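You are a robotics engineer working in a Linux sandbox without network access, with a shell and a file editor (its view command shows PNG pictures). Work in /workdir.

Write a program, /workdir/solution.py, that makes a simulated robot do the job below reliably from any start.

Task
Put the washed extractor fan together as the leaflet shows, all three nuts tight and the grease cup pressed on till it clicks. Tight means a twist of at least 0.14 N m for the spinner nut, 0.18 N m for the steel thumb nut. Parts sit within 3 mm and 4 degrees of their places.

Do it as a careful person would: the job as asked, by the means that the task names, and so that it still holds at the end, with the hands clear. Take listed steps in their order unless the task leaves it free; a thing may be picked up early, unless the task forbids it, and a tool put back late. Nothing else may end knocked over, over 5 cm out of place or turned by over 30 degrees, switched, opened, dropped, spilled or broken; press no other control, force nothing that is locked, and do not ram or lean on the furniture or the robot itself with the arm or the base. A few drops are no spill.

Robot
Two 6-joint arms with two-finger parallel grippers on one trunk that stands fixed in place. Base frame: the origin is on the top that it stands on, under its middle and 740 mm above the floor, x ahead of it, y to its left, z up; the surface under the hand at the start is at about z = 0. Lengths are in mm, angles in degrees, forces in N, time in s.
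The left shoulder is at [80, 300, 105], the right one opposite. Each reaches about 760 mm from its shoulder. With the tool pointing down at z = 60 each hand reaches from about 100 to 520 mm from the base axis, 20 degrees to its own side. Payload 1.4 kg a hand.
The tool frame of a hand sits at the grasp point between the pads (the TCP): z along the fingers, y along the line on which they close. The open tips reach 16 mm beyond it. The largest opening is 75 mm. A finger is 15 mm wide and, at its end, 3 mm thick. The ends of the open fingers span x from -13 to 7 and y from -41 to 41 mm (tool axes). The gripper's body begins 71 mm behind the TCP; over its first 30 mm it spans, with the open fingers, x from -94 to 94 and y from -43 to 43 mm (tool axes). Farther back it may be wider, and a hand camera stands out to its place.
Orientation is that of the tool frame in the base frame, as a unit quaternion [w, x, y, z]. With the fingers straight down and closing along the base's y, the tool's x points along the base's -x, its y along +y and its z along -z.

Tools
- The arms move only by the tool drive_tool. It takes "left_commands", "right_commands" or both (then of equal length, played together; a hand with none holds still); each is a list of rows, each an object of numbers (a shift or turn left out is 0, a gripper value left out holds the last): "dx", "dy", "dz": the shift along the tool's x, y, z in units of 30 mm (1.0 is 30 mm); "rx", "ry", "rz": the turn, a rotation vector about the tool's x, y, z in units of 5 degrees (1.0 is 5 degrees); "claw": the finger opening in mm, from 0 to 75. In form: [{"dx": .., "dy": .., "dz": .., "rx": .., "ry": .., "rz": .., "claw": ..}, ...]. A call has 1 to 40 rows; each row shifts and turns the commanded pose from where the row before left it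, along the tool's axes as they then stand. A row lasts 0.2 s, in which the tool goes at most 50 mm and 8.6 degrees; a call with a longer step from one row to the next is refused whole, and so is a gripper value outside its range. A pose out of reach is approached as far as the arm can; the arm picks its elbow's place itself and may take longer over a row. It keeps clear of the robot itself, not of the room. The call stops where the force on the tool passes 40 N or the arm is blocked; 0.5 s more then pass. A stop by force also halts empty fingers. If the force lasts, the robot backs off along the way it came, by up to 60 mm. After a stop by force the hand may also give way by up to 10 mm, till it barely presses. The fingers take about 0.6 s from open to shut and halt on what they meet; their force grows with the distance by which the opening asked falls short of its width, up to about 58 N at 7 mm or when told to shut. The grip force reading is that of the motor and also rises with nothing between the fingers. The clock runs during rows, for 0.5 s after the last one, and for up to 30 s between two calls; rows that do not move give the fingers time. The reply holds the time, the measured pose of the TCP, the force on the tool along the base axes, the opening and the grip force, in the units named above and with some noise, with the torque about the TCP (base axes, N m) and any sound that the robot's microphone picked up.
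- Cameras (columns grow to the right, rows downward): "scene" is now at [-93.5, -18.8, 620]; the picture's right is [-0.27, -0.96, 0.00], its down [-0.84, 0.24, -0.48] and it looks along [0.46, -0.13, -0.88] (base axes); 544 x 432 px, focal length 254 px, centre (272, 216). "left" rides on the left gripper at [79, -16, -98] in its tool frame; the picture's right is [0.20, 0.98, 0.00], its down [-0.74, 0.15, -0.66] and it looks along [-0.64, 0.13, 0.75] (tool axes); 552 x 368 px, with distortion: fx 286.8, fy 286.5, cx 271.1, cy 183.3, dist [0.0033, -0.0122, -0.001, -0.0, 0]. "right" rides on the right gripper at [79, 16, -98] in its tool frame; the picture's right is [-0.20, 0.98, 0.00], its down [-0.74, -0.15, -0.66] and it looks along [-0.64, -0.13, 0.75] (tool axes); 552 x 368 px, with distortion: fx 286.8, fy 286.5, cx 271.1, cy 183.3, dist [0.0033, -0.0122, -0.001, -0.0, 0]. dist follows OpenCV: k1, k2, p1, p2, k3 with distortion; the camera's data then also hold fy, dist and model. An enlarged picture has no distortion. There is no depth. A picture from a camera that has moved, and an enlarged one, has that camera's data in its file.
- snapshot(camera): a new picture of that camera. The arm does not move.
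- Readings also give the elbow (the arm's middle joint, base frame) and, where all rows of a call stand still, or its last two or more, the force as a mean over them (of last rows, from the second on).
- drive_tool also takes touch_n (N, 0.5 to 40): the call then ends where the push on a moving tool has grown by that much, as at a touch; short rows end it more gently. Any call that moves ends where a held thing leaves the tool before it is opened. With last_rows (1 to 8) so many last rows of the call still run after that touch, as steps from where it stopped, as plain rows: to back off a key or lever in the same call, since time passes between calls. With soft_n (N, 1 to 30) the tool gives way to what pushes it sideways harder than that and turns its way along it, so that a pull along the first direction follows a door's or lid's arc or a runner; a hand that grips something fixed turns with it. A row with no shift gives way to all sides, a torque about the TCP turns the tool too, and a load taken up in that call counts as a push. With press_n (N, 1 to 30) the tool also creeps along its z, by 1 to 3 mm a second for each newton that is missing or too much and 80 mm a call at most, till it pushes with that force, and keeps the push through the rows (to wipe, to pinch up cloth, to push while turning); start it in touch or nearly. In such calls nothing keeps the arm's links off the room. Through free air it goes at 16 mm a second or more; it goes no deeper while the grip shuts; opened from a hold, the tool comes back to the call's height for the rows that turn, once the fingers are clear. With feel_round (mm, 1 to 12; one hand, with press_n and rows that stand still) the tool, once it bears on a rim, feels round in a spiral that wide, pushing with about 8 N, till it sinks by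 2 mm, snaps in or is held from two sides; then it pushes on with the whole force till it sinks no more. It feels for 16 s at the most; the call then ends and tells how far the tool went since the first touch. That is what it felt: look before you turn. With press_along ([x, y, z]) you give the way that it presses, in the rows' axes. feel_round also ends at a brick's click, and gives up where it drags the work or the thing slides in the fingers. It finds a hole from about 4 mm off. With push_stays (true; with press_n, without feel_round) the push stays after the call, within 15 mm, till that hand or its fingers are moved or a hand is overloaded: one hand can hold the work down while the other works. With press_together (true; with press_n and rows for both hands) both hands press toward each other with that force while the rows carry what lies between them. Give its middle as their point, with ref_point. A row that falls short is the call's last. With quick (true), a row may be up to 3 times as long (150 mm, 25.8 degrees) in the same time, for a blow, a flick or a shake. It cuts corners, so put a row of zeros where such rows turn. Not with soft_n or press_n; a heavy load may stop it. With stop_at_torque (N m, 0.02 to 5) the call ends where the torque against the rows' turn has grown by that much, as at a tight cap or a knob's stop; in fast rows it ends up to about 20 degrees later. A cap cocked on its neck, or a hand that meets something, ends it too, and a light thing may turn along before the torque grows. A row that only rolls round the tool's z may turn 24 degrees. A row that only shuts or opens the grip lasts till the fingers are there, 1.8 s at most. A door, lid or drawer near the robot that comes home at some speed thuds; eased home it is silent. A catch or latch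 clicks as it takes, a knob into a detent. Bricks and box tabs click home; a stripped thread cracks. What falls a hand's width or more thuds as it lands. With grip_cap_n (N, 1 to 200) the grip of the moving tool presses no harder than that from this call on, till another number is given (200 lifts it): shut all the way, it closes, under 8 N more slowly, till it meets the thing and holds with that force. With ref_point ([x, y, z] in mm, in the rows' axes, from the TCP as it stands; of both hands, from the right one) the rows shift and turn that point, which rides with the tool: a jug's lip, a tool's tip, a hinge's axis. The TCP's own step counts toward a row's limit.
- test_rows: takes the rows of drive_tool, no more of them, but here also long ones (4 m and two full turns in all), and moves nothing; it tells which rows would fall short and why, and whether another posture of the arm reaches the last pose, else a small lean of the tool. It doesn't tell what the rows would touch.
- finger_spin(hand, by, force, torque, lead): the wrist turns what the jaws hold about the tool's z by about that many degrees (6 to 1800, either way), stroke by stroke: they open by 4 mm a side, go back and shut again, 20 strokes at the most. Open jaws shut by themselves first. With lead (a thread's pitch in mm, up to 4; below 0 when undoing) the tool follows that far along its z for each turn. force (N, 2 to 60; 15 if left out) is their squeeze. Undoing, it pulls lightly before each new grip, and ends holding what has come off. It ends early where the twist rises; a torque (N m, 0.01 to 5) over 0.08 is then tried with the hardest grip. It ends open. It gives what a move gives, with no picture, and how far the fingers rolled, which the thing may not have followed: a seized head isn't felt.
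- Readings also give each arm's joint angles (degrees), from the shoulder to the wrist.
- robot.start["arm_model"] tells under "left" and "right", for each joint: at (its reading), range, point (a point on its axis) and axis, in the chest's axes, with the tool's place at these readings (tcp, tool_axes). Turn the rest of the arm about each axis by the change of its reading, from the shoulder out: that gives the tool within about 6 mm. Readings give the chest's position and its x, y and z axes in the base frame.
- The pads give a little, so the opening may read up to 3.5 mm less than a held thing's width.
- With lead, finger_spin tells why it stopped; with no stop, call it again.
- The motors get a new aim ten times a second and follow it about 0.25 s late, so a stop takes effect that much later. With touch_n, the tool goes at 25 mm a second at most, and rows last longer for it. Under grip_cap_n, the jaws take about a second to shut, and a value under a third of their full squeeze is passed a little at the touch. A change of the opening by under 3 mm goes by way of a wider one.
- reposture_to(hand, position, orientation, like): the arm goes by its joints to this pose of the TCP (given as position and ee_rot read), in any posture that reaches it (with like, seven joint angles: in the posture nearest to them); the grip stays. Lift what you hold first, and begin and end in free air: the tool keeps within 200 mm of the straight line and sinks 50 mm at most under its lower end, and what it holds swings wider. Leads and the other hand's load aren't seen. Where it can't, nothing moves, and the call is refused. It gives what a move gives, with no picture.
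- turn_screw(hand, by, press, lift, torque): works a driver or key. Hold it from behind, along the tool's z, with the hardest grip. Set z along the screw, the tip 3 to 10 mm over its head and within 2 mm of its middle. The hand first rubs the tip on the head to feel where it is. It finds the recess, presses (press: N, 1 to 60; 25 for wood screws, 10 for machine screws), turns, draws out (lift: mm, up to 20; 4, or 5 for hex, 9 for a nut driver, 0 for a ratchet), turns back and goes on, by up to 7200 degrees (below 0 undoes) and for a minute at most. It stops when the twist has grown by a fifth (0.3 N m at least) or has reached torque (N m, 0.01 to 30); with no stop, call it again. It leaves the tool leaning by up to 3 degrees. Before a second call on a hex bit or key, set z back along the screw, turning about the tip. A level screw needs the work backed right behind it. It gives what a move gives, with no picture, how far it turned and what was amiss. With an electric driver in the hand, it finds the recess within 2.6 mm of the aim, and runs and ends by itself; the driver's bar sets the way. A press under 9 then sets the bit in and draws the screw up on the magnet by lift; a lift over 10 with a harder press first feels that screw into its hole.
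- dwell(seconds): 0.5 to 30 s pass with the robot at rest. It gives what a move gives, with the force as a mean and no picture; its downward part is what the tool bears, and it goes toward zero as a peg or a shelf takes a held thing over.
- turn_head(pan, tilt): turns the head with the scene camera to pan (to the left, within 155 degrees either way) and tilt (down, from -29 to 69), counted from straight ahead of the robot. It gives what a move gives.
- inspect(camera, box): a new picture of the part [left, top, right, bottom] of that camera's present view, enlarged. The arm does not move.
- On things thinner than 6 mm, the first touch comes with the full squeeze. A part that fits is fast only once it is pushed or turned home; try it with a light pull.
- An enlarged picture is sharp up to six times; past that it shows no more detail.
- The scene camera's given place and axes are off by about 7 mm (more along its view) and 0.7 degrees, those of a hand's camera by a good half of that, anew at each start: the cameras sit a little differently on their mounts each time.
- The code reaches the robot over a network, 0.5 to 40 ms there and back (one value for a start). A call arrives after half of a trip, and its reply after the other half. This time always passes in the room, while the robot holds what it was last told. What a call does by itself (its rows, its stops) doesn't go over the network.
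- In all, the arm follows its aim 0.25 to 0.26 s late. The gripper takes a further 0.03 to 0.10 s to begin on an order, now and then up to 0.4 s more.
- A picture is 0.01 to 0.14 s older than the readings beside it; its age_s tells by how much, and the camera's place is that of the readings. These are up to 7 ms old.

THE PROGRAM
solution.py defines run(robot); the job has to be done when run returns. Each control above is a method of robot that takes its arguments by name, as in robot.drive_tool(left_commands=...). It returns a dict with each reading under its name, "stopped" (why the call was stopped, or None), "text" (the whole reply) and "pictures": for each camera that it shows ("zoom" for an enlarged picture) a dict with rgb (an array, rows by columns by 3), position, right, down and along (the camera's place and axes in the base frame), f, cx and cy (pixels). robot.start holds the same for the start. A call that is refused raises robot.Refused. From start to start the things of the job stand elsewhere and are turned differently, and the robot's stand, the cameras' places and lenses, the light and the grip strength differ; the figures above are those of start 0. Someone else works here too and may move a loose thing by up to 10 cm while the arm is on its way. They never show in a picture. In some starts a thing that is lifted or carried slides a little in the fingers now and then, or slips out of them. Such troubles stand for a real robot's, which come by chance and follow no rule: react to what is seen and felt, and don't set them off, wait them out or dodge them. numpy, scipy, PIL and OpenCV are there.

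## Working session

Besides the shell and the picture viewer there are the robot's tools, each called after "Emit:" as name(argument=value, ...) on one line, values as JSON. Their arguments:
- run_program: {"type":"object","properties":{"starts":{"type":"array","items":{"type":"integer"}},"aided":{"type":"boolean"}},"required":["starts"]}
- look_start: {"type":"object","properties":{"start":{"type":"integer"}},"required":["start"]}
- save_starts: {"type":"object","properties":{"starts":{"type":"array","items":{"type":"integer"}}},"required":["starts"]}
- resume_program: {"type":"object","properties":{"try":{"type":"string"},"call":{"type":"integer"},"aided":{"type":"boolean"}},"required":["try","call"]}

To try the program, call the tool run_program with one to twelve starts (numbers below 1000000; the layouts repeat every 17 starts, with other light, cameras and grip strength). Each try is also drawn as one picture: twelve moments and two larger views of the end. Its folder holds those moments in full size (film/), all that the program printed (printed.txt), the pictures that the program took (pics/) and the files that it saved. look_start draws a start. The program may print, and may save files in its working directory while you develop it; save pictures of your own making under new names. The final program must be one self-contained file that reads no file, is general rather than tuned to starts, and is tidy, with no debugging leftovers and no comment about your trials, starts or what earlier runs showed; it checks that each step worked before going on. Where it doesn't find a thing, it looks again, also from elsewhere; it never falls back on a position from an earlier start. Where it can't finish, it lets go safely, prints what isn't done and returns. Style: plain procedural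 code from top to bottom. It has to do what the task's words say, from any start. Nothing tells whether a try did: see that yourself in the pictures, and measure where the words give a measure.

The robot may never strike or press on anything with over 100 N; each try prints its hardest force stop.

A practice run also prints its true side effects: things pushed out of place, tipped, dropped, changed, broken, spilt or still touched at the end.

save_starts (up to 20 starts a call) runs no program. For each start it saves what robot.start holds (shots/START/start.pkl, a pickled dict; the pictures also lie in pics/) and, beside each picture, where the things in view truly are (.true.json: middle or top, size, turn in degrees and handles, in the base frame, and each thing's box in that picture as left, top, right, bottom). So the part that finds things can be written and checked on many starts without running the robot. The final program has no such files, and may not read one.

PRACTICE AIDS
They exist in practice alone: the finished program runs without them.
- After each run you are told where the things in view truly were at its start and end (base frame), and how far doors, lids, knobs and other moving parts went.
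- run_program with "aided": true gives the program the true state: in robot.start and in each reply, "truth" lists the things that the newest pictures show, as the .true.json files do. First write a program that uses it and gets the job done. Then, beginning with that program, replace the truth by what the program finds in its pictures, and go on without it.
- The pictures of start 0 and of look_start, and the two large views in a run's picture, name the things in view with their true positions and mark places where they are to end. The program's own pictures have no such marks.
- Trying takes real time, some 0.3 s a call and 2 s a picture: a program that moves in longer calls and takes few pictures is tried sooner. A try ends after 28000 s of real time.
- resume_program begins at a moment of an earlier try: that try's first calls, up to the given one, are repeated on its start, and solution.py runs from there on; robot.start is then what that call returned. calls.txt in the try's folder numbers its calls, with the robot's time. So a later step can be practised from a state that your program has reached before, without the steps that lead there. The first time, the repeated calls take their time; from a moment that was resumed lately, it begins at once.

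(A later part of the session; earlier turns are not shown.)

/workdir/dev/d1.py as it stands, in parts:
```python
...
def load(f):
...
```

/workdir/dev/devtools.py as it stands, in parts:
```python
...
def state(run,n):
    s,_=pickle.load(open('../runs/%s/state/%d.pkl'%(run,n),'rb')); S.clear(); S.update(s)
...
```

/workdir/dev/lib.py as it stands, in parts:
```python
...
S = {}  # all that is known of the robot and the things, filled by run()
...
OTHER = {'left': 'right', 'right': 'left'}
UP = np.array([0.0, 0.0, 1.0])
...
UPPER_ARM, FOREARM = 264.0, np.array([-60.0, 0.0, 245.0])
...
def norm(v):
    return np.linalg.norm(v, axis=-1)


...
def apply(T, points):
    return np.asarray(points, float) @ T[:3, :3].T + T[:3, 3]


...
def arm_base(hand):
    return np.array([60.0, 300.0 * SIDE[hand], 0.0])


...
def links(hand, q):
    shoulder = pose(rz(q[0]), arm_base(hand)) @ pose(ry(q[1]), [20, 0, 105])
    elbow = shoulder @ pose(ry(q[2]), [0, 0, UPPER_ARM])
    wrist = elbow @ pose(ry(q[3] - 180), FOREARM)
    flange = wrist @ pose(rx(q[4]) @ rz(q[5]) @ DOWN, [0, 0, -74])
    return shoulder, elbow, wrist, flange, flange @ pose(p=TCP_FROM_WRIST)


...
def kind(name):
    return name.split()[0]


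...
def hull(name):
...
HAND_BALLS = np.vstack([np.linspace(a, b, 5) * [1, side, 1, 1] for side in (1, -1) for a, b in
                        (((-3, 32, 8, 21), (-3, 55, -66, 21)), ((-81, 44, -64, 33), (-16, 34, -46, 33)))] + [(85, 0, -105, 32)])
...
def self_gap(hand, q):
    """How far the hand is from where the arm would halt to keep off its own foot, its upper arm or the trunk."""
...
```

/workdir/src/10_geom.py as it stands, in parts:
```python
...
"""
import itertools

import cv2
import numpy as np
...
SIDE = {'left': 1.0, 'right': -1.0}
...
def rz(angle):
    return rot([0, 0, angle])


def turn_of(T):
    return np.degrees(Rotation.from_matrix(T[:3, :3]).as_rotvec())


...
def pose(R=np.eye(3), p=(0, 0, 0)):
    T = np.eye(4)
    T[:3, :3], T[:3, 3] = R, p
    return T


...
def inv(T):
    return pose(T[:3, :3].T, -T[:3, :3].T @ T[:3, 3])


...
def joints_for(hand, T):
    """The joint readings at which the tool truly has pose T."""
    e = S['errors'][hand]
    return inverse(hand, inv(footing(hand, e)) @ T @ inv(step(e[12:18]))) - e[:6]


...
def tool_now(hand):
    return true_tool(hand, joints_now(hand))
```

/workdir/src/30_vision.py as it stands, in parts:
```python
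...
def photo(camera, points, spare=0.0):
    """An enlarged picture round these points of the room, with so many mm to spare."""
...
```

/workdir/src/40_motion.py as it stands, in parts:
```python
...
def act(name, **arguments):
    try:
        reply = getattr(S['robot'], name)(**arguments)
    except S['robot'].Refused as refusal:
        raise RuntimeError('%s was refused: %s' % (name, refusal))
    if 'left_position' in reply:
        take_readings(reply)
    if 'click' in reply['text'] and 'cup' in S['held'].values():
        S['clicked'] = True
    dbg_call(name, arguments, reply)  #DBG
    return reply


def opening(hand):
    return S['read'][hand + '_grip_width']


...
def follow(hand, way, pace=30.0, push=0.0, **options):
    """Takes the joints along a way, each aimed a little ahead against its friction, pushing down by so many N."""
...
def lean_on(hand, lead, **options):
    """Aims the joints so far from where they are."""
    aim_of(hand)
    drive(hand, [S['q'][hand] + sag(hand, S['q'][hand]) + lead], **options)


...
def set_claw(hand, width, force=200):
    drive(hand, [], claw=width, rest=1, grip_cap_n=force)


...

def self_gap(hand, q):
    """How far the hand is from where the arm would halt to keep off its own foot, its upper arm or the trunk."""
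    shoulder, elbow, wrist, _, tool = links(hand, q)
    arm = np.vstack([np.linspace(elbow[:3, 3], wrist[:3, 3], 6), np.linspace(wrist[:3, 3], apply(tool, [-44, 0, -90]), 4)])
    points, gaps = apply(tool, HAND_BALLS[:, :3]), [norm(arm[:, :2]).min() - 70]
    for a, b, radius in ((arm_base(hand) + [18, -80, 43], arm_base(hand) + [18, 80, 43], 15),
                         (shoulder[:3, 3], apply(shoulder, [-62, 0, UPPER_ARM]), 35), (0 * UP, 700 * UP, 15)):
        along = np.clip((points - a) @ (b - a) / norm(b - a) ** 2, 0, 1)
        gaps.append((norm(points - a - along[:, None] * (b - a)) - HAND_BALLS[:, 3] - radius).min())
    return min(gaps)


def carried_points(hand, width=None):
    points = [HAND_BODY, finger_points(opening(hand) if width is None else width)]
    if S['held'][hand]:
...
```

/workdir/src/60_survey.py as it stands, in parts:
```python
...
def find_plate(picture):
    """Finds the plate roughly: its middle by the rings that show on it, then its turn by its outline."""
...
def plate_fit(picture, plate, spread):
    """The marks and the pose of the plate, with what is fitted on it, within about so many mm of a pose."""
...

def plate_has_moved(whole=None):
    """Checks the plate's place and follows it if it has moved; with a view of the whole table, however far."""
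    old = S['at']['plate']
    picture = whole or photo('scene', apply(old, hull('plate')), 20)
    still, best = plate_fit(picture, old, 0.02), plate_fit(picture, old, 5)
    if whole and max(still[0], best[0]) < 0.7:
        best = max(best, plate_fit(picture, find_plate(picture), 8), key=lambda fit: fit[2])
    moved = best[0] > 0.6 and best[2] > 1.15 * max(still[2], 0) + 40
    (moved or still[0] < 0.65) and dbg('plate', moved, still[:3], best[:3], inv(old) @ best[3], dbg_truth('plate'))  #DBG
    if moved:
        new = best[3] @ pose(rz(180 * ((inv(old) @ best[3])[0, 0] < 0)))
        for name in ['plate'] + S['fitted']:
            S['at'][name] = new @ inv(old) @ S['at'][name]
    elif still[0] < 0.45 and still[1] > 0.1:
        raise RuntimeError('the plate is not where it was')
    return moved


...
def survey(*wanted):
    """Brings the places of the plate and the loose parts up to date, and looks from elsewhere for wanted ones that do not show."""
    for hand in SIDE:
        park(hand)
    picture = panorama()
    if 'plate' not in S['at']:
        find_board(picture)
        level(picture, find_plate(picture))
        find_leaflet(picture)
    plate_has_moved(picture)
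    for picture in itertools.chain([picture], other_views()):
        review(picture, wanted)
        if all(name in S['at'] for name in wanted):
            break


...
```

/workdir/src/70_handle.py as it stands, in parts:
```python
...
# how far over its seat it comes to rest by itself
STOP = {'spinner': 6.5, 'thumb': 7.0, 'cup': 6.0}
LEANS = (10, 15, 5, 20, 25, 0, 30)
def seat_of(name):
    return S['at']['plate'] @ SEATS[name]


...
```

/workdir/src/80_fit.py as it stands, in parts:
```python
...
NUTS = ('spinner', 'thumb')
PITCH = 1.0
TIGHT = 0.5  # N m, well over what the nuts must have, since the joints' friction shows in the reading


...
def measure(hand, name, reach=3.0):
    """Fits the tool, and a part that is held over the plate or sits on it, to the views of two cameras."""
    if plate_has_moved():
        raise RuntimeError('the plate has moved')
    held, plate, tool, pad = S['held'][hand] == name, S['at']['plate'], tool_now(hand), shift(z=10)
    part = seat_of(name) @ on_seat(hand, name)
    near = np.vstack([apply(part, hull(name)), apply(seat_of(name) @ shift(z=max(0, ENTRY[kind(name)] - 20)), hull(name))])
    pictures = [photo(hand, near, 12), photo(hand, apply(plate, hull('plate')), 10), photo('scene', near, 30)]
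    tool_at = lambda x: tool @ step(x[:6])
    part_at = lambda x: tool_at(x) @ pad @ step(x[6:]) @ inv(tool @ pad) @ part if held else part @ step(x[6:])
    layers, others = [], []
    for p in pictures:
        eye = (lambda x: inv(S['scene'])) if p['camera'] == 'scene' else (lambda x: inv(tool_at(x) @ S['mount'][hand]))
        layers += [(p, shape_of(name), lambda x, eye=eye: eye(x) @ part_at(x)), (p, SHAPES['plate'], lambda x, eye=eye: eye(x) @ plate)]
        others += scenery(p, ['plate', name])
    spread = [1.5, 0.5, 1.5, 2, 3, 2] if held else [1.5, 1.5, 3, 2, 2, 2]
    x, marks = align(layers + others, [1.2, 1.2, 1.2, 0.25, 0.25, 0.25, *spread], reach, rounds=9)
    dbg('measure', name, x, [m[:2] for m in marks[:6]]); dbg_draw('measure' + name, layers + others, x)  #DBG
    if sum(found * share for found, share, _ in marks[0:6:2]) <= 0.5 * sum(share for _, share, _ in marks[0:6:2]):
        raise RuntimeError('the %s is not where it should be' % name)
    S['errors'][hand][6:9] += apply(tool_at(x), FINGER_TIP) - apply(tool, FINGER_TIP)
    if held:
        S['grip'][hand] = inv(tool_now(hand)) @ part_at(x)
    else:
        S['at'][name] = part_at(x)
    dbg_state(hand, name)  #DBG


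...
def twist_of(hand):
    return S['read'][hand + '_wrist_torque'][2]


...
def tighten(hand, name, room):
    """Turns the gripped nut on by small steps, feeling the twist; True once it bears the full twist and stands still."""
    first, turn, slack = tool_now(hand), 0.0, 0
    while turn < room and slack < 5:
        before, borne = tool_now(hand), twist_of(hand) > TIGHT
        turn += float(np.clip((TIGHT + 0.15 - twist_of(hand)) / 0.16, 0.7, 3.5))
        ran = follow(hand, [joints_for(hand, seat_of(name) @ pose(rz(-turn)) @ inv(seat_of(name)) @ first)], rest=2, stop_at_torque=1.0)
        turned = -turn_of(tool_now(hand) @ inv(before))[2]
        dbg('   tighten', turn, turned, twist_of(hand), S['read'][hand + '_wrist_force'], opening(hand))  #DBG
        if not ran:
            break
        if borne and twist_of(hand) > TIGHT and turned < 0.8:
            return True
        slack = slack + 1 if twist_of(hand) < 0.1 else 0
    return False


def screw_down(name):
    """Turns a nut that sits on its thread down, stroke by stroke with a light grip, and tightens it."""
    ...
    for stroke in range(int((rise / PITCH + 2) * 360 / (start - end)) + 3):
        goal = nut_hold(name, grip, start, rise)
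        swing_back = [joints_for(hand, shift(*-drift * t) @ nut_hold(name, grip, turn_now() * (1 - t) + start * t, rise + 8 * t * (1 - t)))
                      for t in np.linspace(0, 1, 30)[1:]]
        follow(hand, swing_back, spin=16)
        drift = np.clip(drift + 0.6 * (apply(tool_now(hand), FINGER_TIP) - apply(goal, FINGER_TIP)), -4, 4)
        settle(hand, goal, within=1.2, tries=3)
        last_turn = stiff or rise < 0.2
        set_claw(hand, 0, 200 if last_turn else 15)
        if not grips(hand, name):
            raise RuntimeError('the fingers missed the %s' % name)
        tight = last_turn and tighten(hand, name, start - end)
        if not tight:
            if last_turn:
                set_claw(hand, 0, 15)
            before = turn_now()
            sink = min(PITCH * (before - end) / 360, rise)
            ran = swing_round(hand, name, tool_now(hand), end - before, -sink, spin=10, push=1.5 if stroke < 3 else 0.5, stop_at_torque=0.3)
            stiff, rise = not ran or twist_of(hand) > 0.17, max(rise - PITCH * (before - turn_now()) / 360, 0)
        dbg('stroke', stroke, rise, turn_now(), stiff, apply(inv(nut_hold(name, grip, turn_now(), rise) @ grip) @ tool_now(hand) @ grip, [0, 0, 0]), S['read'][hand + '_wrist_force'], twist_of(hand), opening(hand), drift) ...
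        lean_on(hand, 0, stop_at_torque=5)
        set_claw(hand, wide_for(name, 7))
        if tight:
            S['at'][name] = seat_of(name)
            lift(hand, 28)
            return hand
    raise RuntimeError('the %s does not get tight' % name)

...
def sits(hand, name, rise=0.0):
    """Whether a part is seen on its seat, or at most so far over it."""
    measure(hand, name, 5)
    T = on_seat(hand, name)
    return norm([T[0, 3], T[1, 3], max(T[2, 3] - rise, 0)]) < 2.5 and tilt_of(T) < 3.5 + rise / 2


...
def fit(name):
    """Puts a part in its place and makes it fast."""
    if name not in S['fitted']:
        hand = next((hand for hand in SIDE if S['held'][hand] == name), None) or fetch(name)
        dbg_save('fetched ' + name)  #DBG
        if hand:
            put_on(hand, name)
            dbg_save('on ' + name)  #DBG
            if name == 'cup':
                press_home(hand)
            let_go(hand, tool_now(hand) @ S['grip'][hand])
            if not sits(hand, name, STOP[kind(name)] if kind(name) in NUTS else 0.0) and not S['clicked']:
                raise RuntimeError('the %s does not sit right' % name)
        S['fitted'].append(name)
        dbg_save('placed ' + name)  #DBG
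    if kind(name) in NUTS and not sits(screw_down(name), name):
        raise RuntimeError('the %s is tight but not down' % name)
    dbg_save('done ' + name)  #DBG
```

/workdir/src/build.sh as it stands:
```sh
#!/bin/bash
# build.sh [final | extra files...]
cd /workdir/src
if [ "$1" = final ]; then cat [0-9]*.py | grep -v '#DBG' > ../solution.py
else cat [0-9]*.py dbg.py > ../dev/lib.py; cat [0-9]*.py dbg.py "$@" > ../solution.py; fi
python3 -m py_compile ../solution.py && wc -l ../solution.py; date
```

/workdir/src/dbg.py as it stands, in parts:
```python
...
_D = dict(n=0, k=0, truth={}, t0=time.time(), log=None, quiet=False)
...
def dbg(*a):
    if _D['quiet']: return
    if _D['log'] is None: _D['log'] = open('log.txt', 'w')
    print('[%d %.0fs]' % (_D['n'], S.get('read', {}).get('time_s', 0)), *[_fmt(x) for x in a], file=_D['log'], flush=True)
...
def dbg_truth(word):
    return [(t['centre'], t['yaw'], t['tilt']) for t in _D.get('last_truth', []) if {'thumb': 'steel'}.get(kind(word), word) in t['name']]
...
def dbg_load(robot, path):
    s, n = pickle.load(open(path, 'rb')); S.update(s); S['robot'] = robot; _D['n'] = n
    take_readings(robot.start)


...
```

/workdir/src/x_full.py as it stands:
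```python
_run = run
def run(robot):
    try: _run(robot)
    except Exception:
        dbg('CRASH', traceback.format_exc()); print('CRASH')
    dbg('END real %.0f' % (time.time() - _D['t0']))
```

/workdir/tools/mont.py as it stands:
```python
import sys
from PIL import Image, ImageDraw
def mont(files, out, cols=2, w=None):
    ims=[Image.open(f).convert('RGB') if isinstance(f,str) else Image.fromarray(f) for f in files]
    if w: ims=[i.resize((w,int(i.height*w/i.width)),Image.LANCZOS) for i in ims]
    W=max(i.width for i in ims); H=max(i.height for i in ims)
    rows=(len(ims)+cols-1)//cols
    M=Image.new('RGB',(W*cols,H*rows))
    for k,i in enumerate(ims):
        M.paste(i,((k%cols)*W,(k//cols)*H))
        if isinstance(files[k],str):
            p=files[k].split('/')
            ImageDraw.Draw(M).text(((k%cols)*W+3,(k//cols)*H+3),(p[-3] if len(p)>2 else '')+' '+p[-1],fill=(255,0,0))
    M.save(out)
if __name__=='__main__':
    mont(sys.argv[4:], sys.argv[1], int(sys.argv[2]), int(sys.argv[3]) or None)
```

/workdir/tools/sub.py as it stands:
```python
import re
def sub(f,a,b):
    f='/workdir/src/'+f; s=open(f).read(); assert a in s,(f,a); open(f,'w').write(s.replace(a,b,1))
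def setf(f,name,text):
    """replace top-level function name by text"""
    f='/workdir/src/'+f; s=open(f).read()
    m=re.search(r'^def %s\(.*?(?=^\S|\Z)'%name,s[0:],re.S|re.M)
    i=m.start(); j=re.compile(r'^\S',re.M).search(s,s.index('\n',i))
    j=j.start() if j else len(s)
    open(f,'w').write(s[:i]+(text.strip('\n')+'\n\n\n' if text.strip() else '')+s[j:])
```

```bash
cd /workdir; sed -n '/SAVE placed thumb 1/,/SAVE done thumb 1/p' runs/020_start3/log.txt | grep -v settle | cut -c1-200
```

```text
[567 654s] SAVE placed thumb 1 real 1284 cpu 172 rss 261
[567 654s] strokes left 200 0 0.00
[572 660s] measure thumb 1 [-0.28 -0.02 -0.74 -0.13  0.03 -0.14 -0.16 -1.03  0.89 -0.39 -0.24  0.  ] ((0.95 1.00) (0.99 0.06) (0.80 1.00) (0.98 0.17) (0.00 0.00) (0.78 0.14))
[572 660s]    at P[ 0.47 -0.5   7.87] z[0.003, -0.017, 1.0] h140.3 F [-0.5  1.3 -1.6] M [-0.01  0.03 -0.01] w 42.00 T (((126.00 124.00 123.00) -10.00 2) ((124.00 -160.00 8.00) 88.00 0)) (((225.00 101.
[578 673s] stroke 0 7.32 1.14 False [0.76 0.64 1.28] (0.70 -1.70 -0.30) 0.04 25.20 [-1.03 -1.05  1.4 ]
[584 686s] stroke 1 6.76 1.14 False [0.65 0.7  1.66] (0.20 -2.10 0.20) 0.06 24.40 [-1.76 -1.67  2.2 ]
[589 698s] stroke 2 6.21 1.31 False [1.61 0.35 0.26] (-0.60 -1.50 -0.70) 0.03 25.20 [-2.07 -2.03  2.38]
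[594 710s] stroke 3 5.66 1.11 False [1.51 0.48 0.71] (0.70 -0.90 -3.10) 0.00 24.40 [-2.18 -1.85  2.42]
[599 721s] stroke 4 5.10 1.06 False [1.45 0.38 0.39] (1.10 -0.50 0.00) 0.04 25.20 [-2.2  -1.92  2.75]
[604 734s] stroke 5 4.55 0.67 False [ 1.73  0.68 -0.46] (0.40 -2.70 -0.70) 0.06 24.40 [-2.37 -1.8   2.69]
[609 746s] stroke 6 3.99 0.88 False [ 2.02  0.57 -0.11] (0.20 -1.00 -1.30) 0.05 25.20 [-2.22 -1.78  2.54]
[614 758s] stroke 7 3.44 1.09 False [2.29 0.5  0.19] (0.30 -1.20 -0.50) 0.00 24.40 [-2.12 -1.42  2.45]
[619 769s] stroke 8 2.88 1.26 False [1.6  0.39 0.14] (1.00 -0.60 0.70) 0.03 25.20 [-2.41 -1.55  2.54]
[624 781s] stroke 9 2.33 1.45 False [ 2.14  0.63 -0.19] (-0.60 0.20 -0.10) 0.03 24.40 [-2.33 -1.35  2.29]
[629 794s] stroke 10 1.78 1.26 False [3.17 0.44 0.36] (-0.70 0.30 0.20) 0.04 24.40 [-2.19 -0.94  2.28]
[634 808s] stroke 11 1.22 1.49 False [0.58 0.74 2.18] (-0.60 -1.90 1.00) 0.13 25.20 [-2.16 -1.19  2.64]
[639 822s] stroke 12 0.67 1.70 False [1.81 0.8  0.36] (-0.80 -1.30 2.40) 0.12 25.20 [-1.99 -1.22  2.32]
[644 835s] stroke 13 0.12 2.10 True [1.09 0.74 0.79] (-0.60 -0.90 1.50) 0.19 25.20 [-2.13 -1.14  2.09]
[649 843s]    tighten 3.50 1.00 0.14 (0.60 0.10 -1.40) 23.80
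[650 844s]    tighten 6.69 2.58 0.21 (0.40 0.30 -3.00) 23.80
[651 845s]    tighten 9.44 2.31 0.24 (-0.10 -0.70 -0.90) 23.80
[652 846s]    tighten 12.00 2.43 0.31 (0.50 -0.10 -0.40) 23.80
[653 847s]    tighten 14.12 1.89 0.36 (1.20 1.30 -1.80) 23.80
[654 848s]    tighten 15.94 1.70 0.37 (-0.80 0.70 -1.30) 23.80
[655 849s]    tighten 17.69 1.82 0.37 (-0.30 1.50 -2.30) 23.80
[656 850s]    tighten 19.44 1.29 0.51 (-0.40 -0.30 -1.40) 23.80
[657 852s]    tighten 20.31 0.71 0.44 (0.60 -0.40 -2.60) 23.80
[658 853s]    tighten 21.62 1.52 0.53 (0.90 0.50 -1.30) 23.80
[659 854s]    tighten 22.38 0.58 0.48 (-0.30 -0.20 -2.20) 23.80
[660 855s]    tighten 23.44 1.02 0.50 (0.50 1.20 -3.20) 23.80
[661 856s]    tighten 24.38 0.81 0.48 (0.40 1.00 -1.70) 23.80
[662 857s]    tighten 25.44 0.88 0.54 (0.40 0.90 -2.60) 23.80
[663 858s]    tighten 26.14 0.70 0.51 (0.50 0.50 -3.70) 23.80
[663 858s] stroke 14 0.12 179.15 True [ 0.66 -1.   -0.09] (0.50 0.50 -3.70) 0.51 23.80 [-1.89 -0.94  2.29]
[667 862s] plate True (0.90 0.24 149.65) (0.95 0.24 257.92) P[ 0.6  -0.29  0.  ] z[0.003, 0.006, 1.0] h-0.0 (((224.00 101.00 66.00) 167.00 2))
[667 862s] TROUBLE RuntimeError('the plate has moved') fit:1753 > sits:1710 > measure:1539
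[669 862s] SAVE trouble real 1549 cpu 180 rss 261
[672 866s] strokes left 200 0 0.00
[677 873s] measure thumb 1 [-0.33 -0.72  0.16 -0.4   0.36 -0.18  0.68 -0.61  1.84  0.92 -0.47 -0.  ] ((0.94 1.00) (0.94 0.06) (0.90 1.00) (0.98 0.17) (0.00 0.00) (0.92 0.15))
[677 873s]    at P[ 0.68 -0.61  1.84] z[-0.008, -0.016, 1.0] h-0.0 F [0.6 0.4 0.1] M [0.   0.02 0.04] w 41.70 T (((126.00 124.00 117.00) -48.00 2) ((124.00 -160.00 8.00) 88.00 0)) (((224.00 101.00 66.
[683 888s] stroke 0 1.29 1.49 False [ 2.02  0.27 -0.39] (-0.60 -1.40 1.10) 0.15 24.40 [-1.12 -0.75  1.3 ]
[688 904s] stroke 1 0.73 1.47 False [1.86 0.18 0.63] (-0.70 -1.40 1.60) 0.03 24.40 [-1.63 -0.9   1.58]
[693 918s] stroke 2 0.18 1.67 False [ 1.9   0.12 -0.58] (-0.60 -0.80 1.00) 0.02 24.40 [-1.75 -0.82  1.6 ]
[698 926s]    tighten 3.50 0.41 0.27 (-1.30 0.70 -0.90) 24.90
[699 927s]    tighten 5.88 0.80 0.43 (0.20 1.90 -2.50) 24.60
[700 928s]    tighten 7.25 1.01 0.55 (-1.10 -0.10 -2.80) 24.90
[701 929s]    tighten 7.95 0.77 0.51 (-1.10 0.50 -1.00) 24.90
[701 929s] stroke 3 0.18 197.74 False [ 0.19 -0.5   0.49] (-1.10 0.50 -1.00) 0.51 24.90 [-1.58 -0.75  1.98]
[708 932s] measure thumb 1 [-1.77  0.28 -0.48 -0.04 -0.31 -0.04  0.21  0.35  1.14  0.82 -0.42  0.  ] ((0.95 1.00) (1.00 0.06) (0.88 1.00) (0.93 0.19) (0.94 0.88) (0.87 0.14))
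[708 932s]    at P[0.21 0.35 1.14] z[-0.007, -0.014, 1.0] h-0.0 F [ 0.2  1.3 -2.3] M [-0.02 -0.02  0.01] w 39.80 T (((126.00 124.00 117.00) -50.00 2) ((124.00 -160.00 8.00) 88.00 0)) (((224.00 101.00 
[708 932s] SAVE done thumb 1 real 1632 cpu 187 rss 261
```

```bash
cd /workdir/dev; cat > t.py <<'E'
from devtools import *
for run in ('020_start1','020_start3','020_start15'):
    L=open('../runs/%s/log.txt'%run).read().split('\n')
    for i,l in enumerate(L):
        if 'fell short' in l:
            n=int(L[i+1][1:].split()[0]); state(run,n); hand='left'; q=S['q'][hand]
            shoulder, elbow, wrist, fl, tool = links(hand, q)
            pts=apply(tool,HAND_BALLS[:,:3]); out=[]
            o=OTHER[hand]; so=links(o,S['q'][o])[0]
            for a,b,r in ((arm_base(o) + [18, -80, 43], arm_base(o) + [18, 80, 43], 15),(so[:3,3],apply(so,[-62,0,UPPER_ARM]),35),(so[:3,3],apply(so,[0,0,UPPER_ARM]),35),(arm_base(o),arm_base(o)+[0,0,100],35),(0*UP,700*UP,15)):
                al=np.clip((pts-a)@(b-a)/norm(b-a)**2,0,1); d=norm(pts-a-al[:,None]*(b-a))-HAND_BALLS[:,3]-r
                out.append('%.1f@%d'%(d.min(),d.argmin()))
            arm = np.vstack([np.linspace(elbow[:3, 3], wrist[:3, 3], 26), np.linspace(wrist[:3, 3], apply(tool, [-44, 0, -90]), 4)])
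            up=np.linspace(shoulder[:3,3],elbow[:3,3],20)
            print(run,n,q,'tcp',tool[:3,3],'self %.1f'%self_gap(hand,q),out,'fore %.0f up %.0f'%(norm(arm[:,:2]).min(),norm(up[:,:2]).min()),'elbow',elbow[:3,3])
E
python3 t.py; grep -B3 -A6 'held thing left' ../runs/020_*/log.txt | cut -c13-200 | grep -v settle | head -40
```

```text
020_start1 655 [-83.2   47.77  48.87  67.19  -2.8  -15.5 ] tcp [ 121.89 -188.17   70.75] self 28.3 ['3.2@10', '-0.4@15', '-4.3@15', '12.7@15', '110.5@20'] fore 95 up 121 elbow [ 85.53  86.05 282.45]
020_start3 728 [-82.8   47.72  50.91  72.3    8.3   33.5 ] tcp [ 118.7  -164.79   60.33] self 30.2 ['1.7@10', '12.3@15', '12.3@15', '27.3@15', '52.6@20'] fore 97 up 123 elbow [ 86.99  86.37 282.6 ]
020_start3 754 [-84.18  46.94  57.09  65.36  -0.39 -15.5 ] tcp [ 117.96 -164.2    39.98] self 22.6 ['15.8@17', '8.4@15', '8.8@15', '9.9@15', '98.3@20'] fore 90 up 120 elbow [ 81.58  88.21 285.25]
020_start3 778 [-82.51  46.82  52.03  73.53  10.1   52.2 ] tcp [ 116.13 -166.08   62.02] self 31.3 ['1.4@10', '29.7@17', '29.7@17', '41.1@18', '69.4@20'] fore 99 up 125 elbow [ 87.69  89.31 285.66]
020_start15 698 [-85.46  31.73  89.39  19.89  10.81 -56.7 ] tcp [ 168.73 -218.83   59.95] self 14.0 ['7.9@16', '9.8@5', '8.6@5', '23.5@5', '156.2@14'] fore 84 up 159 elbow [ 72.58 141.66 329.54]
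start15/log.txt-[345 430s] stroke 10 1.27 301.48 False [-1.31  0.03 -2.42] (0.10 -1.10 -0.20) 0.14 29.00 [-1.23 -0.53 -0.94]
start15/log.txt:[351 442s]    ! drive_tool stopped in row 14 (left hand): the held thing left the tool; the commanded pose is now the measured one (stopped in row 14 (left hand): the held 
start15/log.txt-[351 442s] stroke 11 0.97 390.64 True [22.04  1.38 -1.66] (-1.60 0.70 -1.90) -0.04 7.30 [-0.63 -0.94 -1.21]
start15/log.txt-[358 450s]    tighten 3.50 0.60 0.44 (-2.30 0.30 -1.70) 28.70
start15/log.txt-[359 451s]    tighten 4.81 0.61 0.58 (-2.30 -0.10 -0.30) 28.70
start15/log.txt-[360 452s]    tighten 5.51 0.20 0.62 (-2.90 -0.70 -0.80) 28.70
start15/log.txt-[360 452s] stroke 12 0.97 498.47 True [ 0.17 -0.14  0.96] (-2.90 -0.70 -0.80) 0.62 28.70 [ 0.18 -1.14 -0.34]

start15/log.txt-[855 1142s] stroke 10 1.28 315.66 False [-0.74  0.31 -0.99] (1.50 -1.00 2.10) 0.12 24.40 [-0.61 -0.4   0.02]
start15/log.txt:[860 1152s]    ! drive_tool stopped in row 12 (left hand): the held thing left the tool; the commanded pose is now the measured one (stopped in row 12 (left hand): the held
start15/log.txt-[860 1152s] stroke 11 1.04 425.43 True [20.71 -0.47 -1.86] (0.70 -0.60 1.70) 0.00 6.30 [-0.43 -0.18 -0.03]
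start15/log.txt-[866 1159s]    tighten 3.50 2.20 0.13 (-2.20 -0.30 -0.20) 24.10
start15/log.txt-[867 1160s]    tighten 6.75 2.84 0.14 (-1.30 -1.40 0.90) 24.10
start15/log.txt-[868 1162s]    tighten 9.94 2.77 0.22 (0.00 -1.30 0.80) 24.10
start15/log.txt-[869 1163s]    tighten 12.62 1.99 0.28 (-0.30 -1.30 -0.50) 24.10

start7/log.txt-[626 793s] stroke 14 0.53 265.38 False [ 1.84  0.59 -1.43] (-3.70 1.00 -0.70) 0.04 24.80 [-0.84  1.05  0.44]
start7/log.txt:[631 805s]    ! drive_tool stopped in row 15 (left hand): the held thing left the tool; the commanded pose is now the measured one (stopped in row 15 (left hand): the held t
start7/log.txt-[631 805s] stroke 15 0.14 266.35 True [-15.18   0.42  -3.72] (0.50 0.50 0.40) 0.00 0.00 [-0.84  1.57  0.78]
start7/log.txt-[637 812s]    tighten 3.50 2.99 0.19 (1.40 -2.50 2.00) 23.90
start7/log.txt-[638 814s]    tighten 6.38 2.79 0.11 (1.10 -1.70 1.30) 23.90
start7/log.txt-[639 815s]    tighten 9.75 2.89 0.13 (2.00 -1.90 2.20) 23.90
start7/log.txt-[640 816s]    tighten 13.00 3.19 0.12 (-0.20 -1.10 0.30) 23.90
```

```bash
cd /workdir; cat > tools/strokes.py <<'E'
import sys,glob,re
for f in sorted(glob.glob('/workdir/runs/%s*/log.txt'%sys.argv[1])):
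    out=[]
    for l in open(f):
        w=l.split()
        if len(w)>2 and w[2]=='strokes':
            if out: print(' '.join(out))
            out=[f.split('/')[3][9:],w[3][0],'%d/%s'%(int(w[4])-int(w[5]),w[6][:-3])]
        elif len(w)>2 and w[2]=='stroke':
            off=[float(v) for v in re.findall(r'\[([^\]]*)\]',l)[1].split()]
            tw,op=l.split(') ')[1].split()[:2]
            out.append('%.1f:%d%s%s'%(float(w[4]),100*float(tw),'!' if w[6]=='True' else '','(%d)'%abs(off[0]) if abs(off[0])>3 else '') if float(w[4])<2.6 or abs(off[0])>3 or w[6]=='True' else '%d'%(100*float(tw)))
        elif len(w)>2 and w[2]=='tighten':
            if out[-1][0]=='T': out[-1]='T%d,%d'%(float(w[3]),100*float(w[5]))
            else: out.append('T')
    if out: print(' '.join(out))
E
python3 tools/strokes.py 020
```

```text
1 l 200/0 10 7 5 4 4 2 5 2.0:7 1.5:3 0.9:6 0.4:25! T6,56 0.4:56!
1 l 200/0 5 7 6 6 3 7 2.4:0 1.9:5 1.3:4 0.8:2 0.2:14 T54,62 0.2:62
1 l 200/5 5.9:9(3) 5.4:2(5) 4.8:7(3) 4.3:0(3) 2 3.1:7(4) 2.6:5 2.0:5(3) 1.5:-1 0.9:3(3) 0.4:3 0.0:18! T29,59 0.0:59!
11 l 200/0 6 3 2 2 4 7 4 3 2.3:5 1.8:3 1.2:23! T5,67 1.2:67!
11 r 155/10 2 4 4.9:4(3) 4.5:4(3) 4 6 8 3 2.3:5(3) 1.9:1 1.4:5 1.0:6 0.6:3 0.1:4 T49,52 0.1:52
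11 l 200/0 5 8 6 4 3 4 1 2.1:5 1.6:4 1.0:1 0.4:-1 0.0:14(12) T25,53 0.0:53
15 l 200/0 -1 2 4 6 5 3 5 4 2.4:3 1.8:4 1.3:14 1.0:-4!(22) T5,62 1.0:62!
15 l 150/20 3 6 3 3 7 3 7 7 2.5:6 2.1:3 1.7:2 1.3:5 0.9:6 0.5:6 0.1:23! T26,60 0.1:60!
15 l 200/0 4 7 5 0 5 2 3 3 2.4:5 1.8:4 1.3:12 1.0:0!(20) T30,56 1.0:56!
15 l 200/0 0.0:11 T30,61 0.0:61
3 l 200/0 4 4 4 4 2 7 3 2.4:4 1.9:4 1.3:4 0.7:17 0.2:17 T5,62 0.2:62
3 l 200/0 4 6 3 0 4 6 5 0 3 2.3:3 1.8:4(3) 1.2:13 0.7:12 0.1:19! T26,51 0.1:51!
3 l 200/0 1.3:15 0.7:3 0.2:2 T7,51 0.2:51
3 l 200/0 7 6 3 3 6 2.4:6 1.8:6 1.3:1 0.7:4 0.2:5 T17,-1 0.0:22! T27,53 0.0:53!
3 l 200/0 T11,59 0.0:59
5 l 200/0 6 2 7 4 4 5 6 2.1:9 1.5:8 1.0:3 0.4:12 0.0:19! T5,59 0.0:59!
5 l 200/0 1 4.4:6(3) 3.9:8(3) 2 6 2.2:0(3) 1.6:6 1.1:3(3) 0.5:5 0.0:0 T17,1 0.0:18!(3) T53,51 0.0:51!(3)
5 l 200/0 T20,55 0.0:55
5 l 200/0 7.5:2(3) 6.9:3(4) 6.3:3(3) 5.8:4(3) 5.2:5(4) 4.7:3(3) 4.1:4(3) 3.6:7(3) 3.0:3(3) 2.5:4 1.9:20! T32,52 1.9:52!
7 l 200/0 5 -2 3 4 4 7 6 3 2.1:6 1.6:5 1.0:15 0.5:14 0.3:-17!(4) T5,70 0.3:70!
7 l 140/35 2 7 8 4 7 5 7 3 5 2.5:5 2.1:-3 1.7:7 1.3:6 0.9:7 0.5:4 0.1:0!(15) T35,52 0.1:52!
7 l 200/0 7 3 5 0 1 4 2.1:3 1.6:5 1.0:5 0.4:6 0.0:15 T53,53 0.0:53
```

```bash
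cd /workdir/dev; cat > e.py <<'E'
from sub import *
sub('40_motion.py',"""    if 'click' in reply['text'] and 'cup' in S['held'].values():
        S['clicked'] = True
""","""    for sound in re.findall('click|snap|pop', reply['text'].partition('heard')[2]):
        S['clicked'] = sound != 'pop' and (S['clicked'] or 'cup' in S['held'].values())
""")
sub('10_geom.py',"import itertools\n","import itertools\nimport re\n")
setf('40_motion.py','self_gap','''
def self_gap(hand, q):
    """How far the hand is from where the arm would halt to keep off the trunk and the arms' feet and upper arms."""
    shoulder, elbow, wrist, _, tool = links(hand, q)
    arm = np.vstack([np.linspace(elbow[:3, 3], wrist[:3, 3], 6), np.linspace(wrist[:3, 3], apply(tool, [-44, 0, -90]), 4)])
    points, gaps = apply(tool, HAND_BALLS[:, :3]), [norm(arm[:, :2]).min() - 70]
    own, other = arm_base(hand), arm_base(OTHER[hand])
    for a, b, radius in ((own + [18, -80, 43], own + [18, 80, 43], 15), (shoulder[:3, 3], apply(shoulder, [-62, 0, UPPER_ARM]), 35),
                         (other + [18, -80, 43], other + [18, 80, 43], 22), (other + [20, 0, 60], other + [0, 0, 130], 48),
                         (0 * UP, 700 * UP, 15)):
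        along = np.clip((points - a) @ (b - a) / norm(b - a) ** 2, 0, 1)
        gaps.append((norm(points - a - along[:, None] * (b - a)) - HAND_BALLS[:, 3] - radius).min())
    return min(gaps)
''')
setf('60_survey.py','plate_has_moved','''
def follow_plate(whole=None):
    """Brings the plate's place up to date, with a view of the whole table however far it has gone; gives how far it has."""
    old = new = S['at']['plate']
    picture = whole or photo('scene', apply(old, hull('plate')), 20)
    still, best = plate_fit(picture, old, 0.02), plate_fit(picture, old, 5)
    if whole and max(still[0], best[0]) < 0.7:
        best = max(best, plate_fit(picture, find_plate(picture), 8), key=lambda fit: fit[2])
    if best[0] > 0.6 and best[2] > 1.15 * max(still[2], 0) + 40:
        dbg('plate', still[:3], best[:3], inv(old) @ best[3], dbg_truth('plate'))  #DBG
        new = best[3] @ pose(rz(180 * ((inv(old) @ best[3])[0, 0] < 0)))
    elif still[0] < 0.45 and still[1] > 0.1:
        raise RuntimeError('the plate is not where it was')
    for name in ['plate'] + S['fitted']:
        S['at'][name] = new @ inv(old) @ S['at'][name]
    return norm(apply(new, hull('plate')) - apply(old, hull('plate'))).max()
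''')
sub('60_survey.py',"    plate_has_moved(picture)","    follow_plate(picture)")
sub('50_calib.py',"plate_has_moved():","follow_plate() > 1.5:")
sub('80_fit.py',"if plate_has_moved():","if follow_plate() > 5:")
sub('70_handle.py',"'cup': 6.0}","'cup': 2.5}")
sub('80_fit.py',"            if not sits(hand, name, STOP[kind(name)] if kind(name) in NUTS else 0.0) and not S['clicked']:","            if not (S['clicked'] if name == 'cup' else sits(hand, name, STOP.get(kind(name), 0.0))):")
sub('80_fit.py',"""        dbg('   tighten', turn, turned, twist_of(hand), S['read'][hand + '_wrist_force'], opening(hand))""","""        dbg('   tighten', turn, turned, twist_of(hand), S['read'][hand + '_wrist_force'], opening(hand), dbg_nut(hand, name))""")
sub('80_fit.py',"twist_of(hand), opening(hand), drift)","twist_of(hand), opening(hand), drift, dbg_nut(hand, name))")
sub('80_fit.py',"set_claw(hand, 0, 200 if last_turn else 15)","set_claw(hand, 0, 200 if last_turn else LIGHT_GRIP)")
sub('80_fit.py',"set_claw(hand, 0, 15)","set_claw(hand, 0, LIGHT_GRIP)")
sub('80_fit.py',"stop_at_torque=0.3)","stop_at_torque=0.12)")
sub('80_fit.py',"PITCH = 1.0\n","PITCH = 1.0\nLIGHT_GRIP = 28  # N\n")
E
PYTHONPATH=../tools python3 e.py; cd ../src; cat >> dbg.py <<'E'
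def dbg_nut(hand, name):
    if not _D.get('watch nuts'): return ''
    photo(hand, seat_of(name)[:3, 3], 60)
    t = min(dbg_truth(name), key=lambda t: norm(t[0] - seat_of(name)[:3, 3]), default=None)
    return 'NUT', t and (t[0][2], t[1]), [p[1] for p in dbg_truth('plate')]
def dbg_resume(robot):
    import glob
    for log in sorted(glob.glob('/workdir/runs/*/log.txt'))[::-1]:
        for l in open(log):
            if ' SAVE ' in l and abs(float(l.split()[1][:-2]) - robot.start['time_s']) < 4:
                path = log[:-7] + 'state/%s.pkl' % l.split()[0][1:]
                s = pickle.load(open(path, 'rb'))[0]
                if all(norm(np.subtract(s['read'][h + '_position'], robot.start[h + '_position'])) < 0.6 for h in SIDE):
                    dbg_load(robot, path); dbg('resumed', path); return
    raise KeyError('no state')
E
cat > x_nut.py <<'E'
_tighten = tighten
def tighten(hand, name, room):
    ok = _tighten(hand, name, room)
    if ok:
        lean_on(hand, 0); first = tool_now(hand)
        for turn in np.arange(0.7, 9, 0.7):
            follow(hand, [joints_for(hand, seat_of(name) @ pose(rz(turn)) @ inv(seat_of(name)) @ first)], rest=2)
            dbg('   loosen', turn, turn_of(tool_now(hand) @ inv(first))[2], twist_of(hand), dbg_nut(hand, name))
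    return ok
def run(robot):
    dbg_resume(robot); _D['watch nuts'] = True
    screw_down(S['fitted'][-1])
E
./build.sh x_nut.py x_full.py; cd ../dev; python3 t.py | cut -c1-120; grep -h 'SAVE placed [ts]' ../runs/020_start{1,7}/log.txt
```

```text
1947 ../solution.py
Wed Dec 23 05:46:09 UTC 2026
020_start1 655 [-83.2   47.77  48.87  67.19  -2.8  -15.5 ] tcp [ 121.89 -188.17   70.75] self -16.2 ['3.2@10', '-0.4@15'
020_start3 728 [-82.8   47.72  50.91  72.3    8.3   33.5 ] tcp [ 118.7  -164.79   60.33] self -5.3 ['1.7@10', '12.3@15',
020_start3 754 [-84.18  46.94  57.09  65.36  -0.39 -15.5 ] tcp [ 117.96 -164.2    39.98] self -4.6 ['15.8@17', '8.4@15',
020_start3 778 [-82.51  46.82  52.03  73.53  10.1   52.2 ] tcp [ 116.13 -166.08   62.02] self -5.6 ['1.4@10', '29.7@17',
020_start15 698 [-85.46  31.73  89.39  19.89  10.81 -56.7 ] tcp [ 168.73 -218.83   59.95] self -3.2 ['7.9@16', '9.8@5', 
[172 189s] SAVE placed spacer real 394 cpu 78 rss 236
[278 296s] SAVE placed spinner real 601 cpu 111 rss 236
[526 632s] SAVE placed thumb 1 real 1244 cpu 175 rss 260
[735 930s] SAVE placed thumb 2 real 1626 cpu 213 rss 268
[175 192s] SAVE placed spacer real 395 cpu 81 rss 241
[276 288s] SAVE placed spinner real 586 cpu 113 rss 243
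[540 637s] SAVE placed thumb 1 real 1250 cpu 174 rss 260
[712 877s] SAVE placed thumb 2 real 1560 cpu 192 rss 265
```

Emit:
resume_program(try="020_start1", call=278, aided=true)

```text
start 1: the program ran to its end; ended at 492 s after 122 calls; force stops 0; side effects: none; picture: runs/021_start1/film.png
truly, at the start (base frame, mm): fan motor plate middle [236.0, 86.0, 68.0], turned 125.0 degrees; shaft spacer middle [489.0, -44.0, 13.0], turned 13.0 degrees; fan wheel middle [295.0, 505.0, 24.0], turned 171.0 degrees; fan cowl middle [478.0, 481.0, 53.0], turned 1.0 degrees; wire guard middle [389.0, -281.0, 18.0], turned -2.0 degrees; spinner nut middle [430.0, 7.0, 18.0], turned 13.0 degrees; steel thumb nut middle [120.0, -179.0, 8.0], turned 39.0 degrees; steel thumb nut middle [248.0, -319.0, 16.0], turned -80.0 degrees; grease cup middle [427.0, 274.0, 24.0], turned 91.0 degrees; blue prep board middle [338.0, 112.0, 4.0], turned -90.0 degrees; fan leaflet middle [627.0, 129.0, 133.0], turned -92.0 degrees
truly, at the end (base frame, mm): fan motor plate middle [236.0, 86.0, 68.0], turned 125.0 degrees; fan wheel middle [238.0, 90.0, 70.0], turned 80.0 degrees; fan cowl middle [478.0, 481.0, 53.0], turned 1.0 degrees; wire guard middle [389.0, -281.0, 18.0], turned -2.0 degrees; spinner nut middle [236.0, 86.0, 97.0], turned 54.0 degrees; steel thumb nut middle [120.0, -179.0, 8.0], turned 39.0 degrees; steel thumb nut middle [248.0, -319.0, 16.0], turned -80.0 degrees; grease cup middle [427.0, 274.0, 24.0], turned 91.0 degrees; blue prep board middle [338.0, 112.0, 4.0], turned -90.0 degrees; fan leaflet middle [627.0, 129.0, 133.0], turned -92.0 degrees
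```

Emit:
resume_program(try="020_start1", call=526, aided=true)

```text
start 1: the program ran to its end; ended at 633 s after 0 calls; force stops 0; side effects: none; picture: runs/022_start1/film.png
truly, at the start (base frame, mm): fan motor plate middle [236.0, 86.0, 68.0], turned 125.0 degrees; shaft spacer middle [489.0, -44.0, 13.0], turned 13.0 degrees; fan wheel middle [295.0, 505.0, 24.0], turned 171.0 degrees; fan cowl middle [478.0, 481.0, 53.0], turned 1.0 degrees; wire guard middle [389.0, -281.0, 18.0], turned -2.0 degrees; spinner nut middle [430.0, 7.0, 18.0], turned 13.0 degrees; steel thumb nut middle [120.0, -179.0, 8.0], turned 39.0 degrees; steel thumb nut middle [248.0, -319.0, 16.0], turned -80.0 degrees; grease cup middle [427.0, 274.0, 24.0], turned 91.0 degrees; blue prep board middle [338.0, 112.0, 4.0], turned -90.0 degrees; fan leaflet middle [627.0, 129.0, 133.0], turned -92.0 degrees
truly, at the end (base frame, mm): fan motor plate middle [236.0, 86.0, 68.0], turned 125.0 degrees; fan wheel middle [238.0, 90.0, 70.0], turned 80.0 degrees; fan cowl middle [236.0, 85.0, 65.0], turned -70.0 degrees; wire guard middle [236.0, 86.0, 120.0], turned 125.0 degrees; spinner nut middle [236.0, 86.0, 97.0], turned 49.0 degrees; steel thumb nut middle [120.0, -179.0, 8.0], turned 39.0 degrees; steel thumb nut middle [179.0, 167.0, 129.0], turned 32.0 degrees; grease cup middle [427.0, 274.0, 24.0], turned 91.0 degrees; blue prep board middle [338.0, 112.0, 4.0], turned -90.0 degrees
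CRASH
```

```bash
cd /workdir; for d in runs/021* runs/022*; do grep -v -e settle -e measure $d/log.txt | sed 's/\[[^]]*\]//g; s/  */ /g' | cut -c1-150; done
```

```text
 resumed /workdir/runs/020_start1/state/278.pkl
 strokes left 260 60 0.00
 at P z h-90.0 F M w 45.90 T (((236.00 86.00 103.00) 48.00 0)) (((236.00 86.00 68.00) 125.00 0))
 stroke 0 5.96 60.73 False (0.40 -1.10 3.40) 0.06 28.90 (NUT (102.00 -150.00) (125.00))
 stroke 1 5.40 60.51 False (1.00 -1.00 0.50) 0.04 28.60 (NUT (101.00 9.00) (125.00))
 stroke 2 4.85 60.96 False (0.00 0.60 2.00) 0.08 28.90 (NUT (101.00 170.00) (125.00))
 stroke 3 4.30 61.03 False (1.20 -0.80 0.60) 0.05 28.60 (NUT (100.00 -29.00) (125.00))
 stroke 4 3.74 60.68 False (-0.70 -1.40 1.90) 0.05 28.90 (NUT (100.00 132.00) (125.00))
 stroke 5 3.19 60.94 False (0.40 -0.70 0.30) 0.04 28.40 (NUT (99.00 -67.00) (125.00))
 stroke 6 2.64 61.12 False (-0.60 0.40 1.10) 0.02 28.90 (NUT (99.00 93.00) (125.00))
 stroke 7 2.08 61.02 False (1.00 -0.20 -0.10) 0.04 28.60 (NUT (98.00 -105.00) (125.00))
 stroke 8 1.53 61.05 False (1.00 -1.00 2.30) 0.08 28.90 (NUT (98.00 56.00) (125.00))
 stroke 9 0.98 61.28 False (-0.80 -2.70 0.60) 0.05 28.60 (NUT (97.00 -143.00) (125.00))
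 stroke 10 0.55 108.12 True (-0.30 1.50 -0.70) -0.13 28.90 (NUT (97.00 64.00) (125.00))
 tighten 3.50 2.01 0.19 (-0.80 0.80 -0.50) 28.60 (NUT (97.00 62.00) (125.00))
 tighten 6.38 2.60 0.19 (-0.40 0.00 -0.20) 28.60 (NUT (97.00 60.00) (125.00))
 tighten 9.25 3.06 0.21 (-1.40 1.00 0.20) 28.60 (NUT (97.00 57.00) (125.00))
 tighten 12.00 2.45 0.19 (-0.90 -0.10 -0.50) 28.60 (NUT (97.00 54.00) (125.00))
 tighten 14.88 2.45 0.25 (0.70 -0.50 -0.90) 28.60 (NUT (97.00 52.00) (125.00))
 tighten 17.38 2.80 0.18 (-1.10 -0.90 0.40) 28.60 (NUT (97.00 49.00) (125.00))
 tighten 20.31 1.03 0.54 (-1.90 0.60 0.60) 28.60 (NUT (97.00 49.00) (125.00))
 tighten 21.01 0.27 0.59 (-0.90 0.70 -0.50) 28.60 (NUT (97.00 49.00) (125.00))
 loosen 0.70 0.16 -0.02 (NUT (97.00 49.00) (125.00))
 loosen 1.40 0.25 -0.06 (NUT (97.00 49.00) (125.00))
 loosen 2.10 0.52 -0.21 (NUT (97.00 49.00) (125.00))
 loosen 2.80 1.21 -0.27 (NUT (97.00 49.00) (125.00))
 loosen 3.50 1.72 -0.27 (NUT (97.00 50.00) (125.00))
 loosen 4.20 2.42 -0.20 (NUT (97.00 51.00) (125.00))
 loosen 4.90 3.28 -0.21 (NUT (97.00 51.00) (125.00))
 loosen 5.60 3.86 -0.24 (NUT (97.00 52.00) (125.00))
 loosen 6.30 4.40 -0.22 (NUT (97.00 52.00) (125.00))
 loosen 7.00 5.10 -0.20 (NUT (97.00 53.00) (125.00))
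 loosen 7.70 6.00 -0.27 (NUT (97.00 53.00) (125.00))
 loosen 8.40 6.59 -0.23 (NUT (97.00 54.00) (125.00))
 stroke 11 0.55 250.16 True (0.70 -0.70 0.90) -0.23 28.60 (NUT (97.00 54.00) (125.00))
 END real 387
 CRASH Traceback (most recent call last):
 File "solution.py", line 1944, in run
 try: _run(robot)
 ~~~~^^^^^^^
 File "solution.py", line 1940, in run
 dbg_resume(robot); _D = True
 ~~~~~~~~~~^^^^^^^
 File "solution.py", line 1929, in dbg_resume
 raise KeyError('no state')
KeyError: 'no state'

 END real 249
```

```bash
cd /workdir/dev; cat > e.py <<'E'
from sub import *
setf('dbg.py','dbg_resume','''
def dbg_resume(robot):
    import glob
    found = []
    for log in sorted(glob.glob('/workdir/runs/*/log.txt'))[::-1]:
        for l in open(log):
            if ' SAVE ' in l and abs(float(l.split()[1][:-2]) - robot.start['time_s']) < 6:
                path = log[:-7] + 'state/%s.pkl' % l.split()[0][1:]
                s = pickle.load(open(path, 'rb'))[0]
                found.append((sum(norm(np.subtract(s['read'][h + '_position'], robot.start[h + '_position'])) for h in SIDE) + abs(s['read']['time_s'] - robot.start['time_s']), path))
    d, path = min(found)
    dbg_load(robot, path); dbg('resumed', path, d)
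''')
sub('40_motion.py',"other + [18, 80, 43], 22), (other + [20, 0, 60], other + [0, 0, 130], 48)","other + [18, 80, 43], 19), (other + [20, 0, 60], other + [0, 0, 130], 45)")
E
PYTHONPATH=../tools python3 e.py; ../src/build.sh x_nut.py x_full.py
```

```text
1950 ../solution.py
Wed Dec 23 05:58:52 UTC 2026
```

Emit:
resume_program(try="020_start1", call=526, aided=true)

```text
start 1: the program ran to its end; ended at 856 s after 168 calls; force stops 0; side effects: none; picture: runs/023_start1/film.png
truly, at the start (base frame, mm): fan motor plate middle [236.0, 86.0, 68.0], turned 125.0 degrees; shaft spacer middle [489.0, -44.0, 13.0], turned 13.0 degrees; fan wheel middle [295.0, 505.0, 24.0], turned 171.0 degrees; fan cowl middle [478.0, 481.0, 53.0], turned 1.0 degrees; wire guard middle [389.0, -281.0, 18.0], turned -2.0 degrees; spinner nut middle [430.0, 7.0, 18.0], turned 13.0 degrees; steel thumb nut middle [120.0, -179.0, 8.0], turned 39.0 degrees; steel thumb nut middle [248.0, -319.0, 16.0], turned -80.0 degrees; grease cup middle [427.0, 274.0, 24.0], turned 91.0 degrees; blue prep board middle [338.0, 112.0, 4.0], turned -90.0 degrees; fan leaflet middle [627.0, 129.0, 133.0], turned -92.0 degrees
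truly, at the end (base frame, mm): fan motor plate middle [236.0, 86.0, 68.0], turned 125.0 degrees; fan wheel middle [238.0, 90.0, 70.0], turned 80.0 degrees; fan cowl middle [236.0, 85.0, 65.0], turned -70.0 degrees; wire guard middle [237.0, 86.0, 120.0], turned 125.0 degrees; spinner nut middle [236.0, 86.0, 97.0], turned 49.0 degrees; steel thumb nut middle [120.0, -179.0, 8.0], turned 39.0 degrees; steel thumb nut middle [179.0, 167.0, 123.0], turned -19.0 degrees; grease cup middle [427.0, 274.0, 24.0], turned 91.0 degrees; blue prep board middle [338.0, 112.0, 4.0], turned -90.0 degrees; fan leaflet middle [627.0, 129.0, 133.0], turned -92.0 degrees
```

Emit:
resume_program(try="020_start7", call=540, aided=true)

```text
start 7: the program ran to its end; ended at 849 s after 174 calls; force stops 0; side effects: none; picture: runs/024_start7/film.png
truly, at the start (base frame, mm): fan motor plate middle [369.0, 79.0, 68.0], turned -5.0 degrees; shaft spacer middle [172.0, -20.0, 13.0], turned 112.0 degrees; fan wheel middle [217.0, 318.0, 24.0], turned -35.0 degrees; fan cowl middle [440.0, 505.0, 52.0], turned -91.0 degrees; wire guard middle [433.0, -267.0, 18.0], turned -80.0 degrees; spinner nut middle [420.0, -102.0, 18.0], turned -75.0 degrees; steel thumb nut middle [163.0, 83.0, 16.0], turned 19.0 degrees; steel thumb nut middle [279.0, -241.0, 16.0], turned -38.0 degrees; grease cup middle [442.0, 344.0, 24.0], turned -157.0 degrees; blue prep board middle [321.0, 109.0, 4.0], turned -90.0 degrees; fan leaflet middle [627.0, 123.0, 133.0], turned -87.0 degrees
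truly, at the end (base frame, mm): fan motor plate middle [369.0, 79.0, 68.0], turned -5.0 degrees; fan wheel middle [373.0, 77.0, 70.0], turned -27.0 degrees; fan cowl middle [370.0, 79.0, 65.0], turned -164.0 degrees; wire guard middle [370.0, 80.0, 120.0], turned -5.0 degrees; steel thumb nut middle [163.0, 83.0, 16.0], turned 19.0 degrees; steel thumb nut middle [468.0, 72.0, 123.0], turned -22.0 degrees; grease cup middle [442.0, 344.0, 24.0], turned -157.0 degrees; fan leaflet middle [627.0, 123.0, 133.0], turned -87.0 degrees; blue prep board middle [321.0, 109.0, 4.0], turned -90.0 degrees
```

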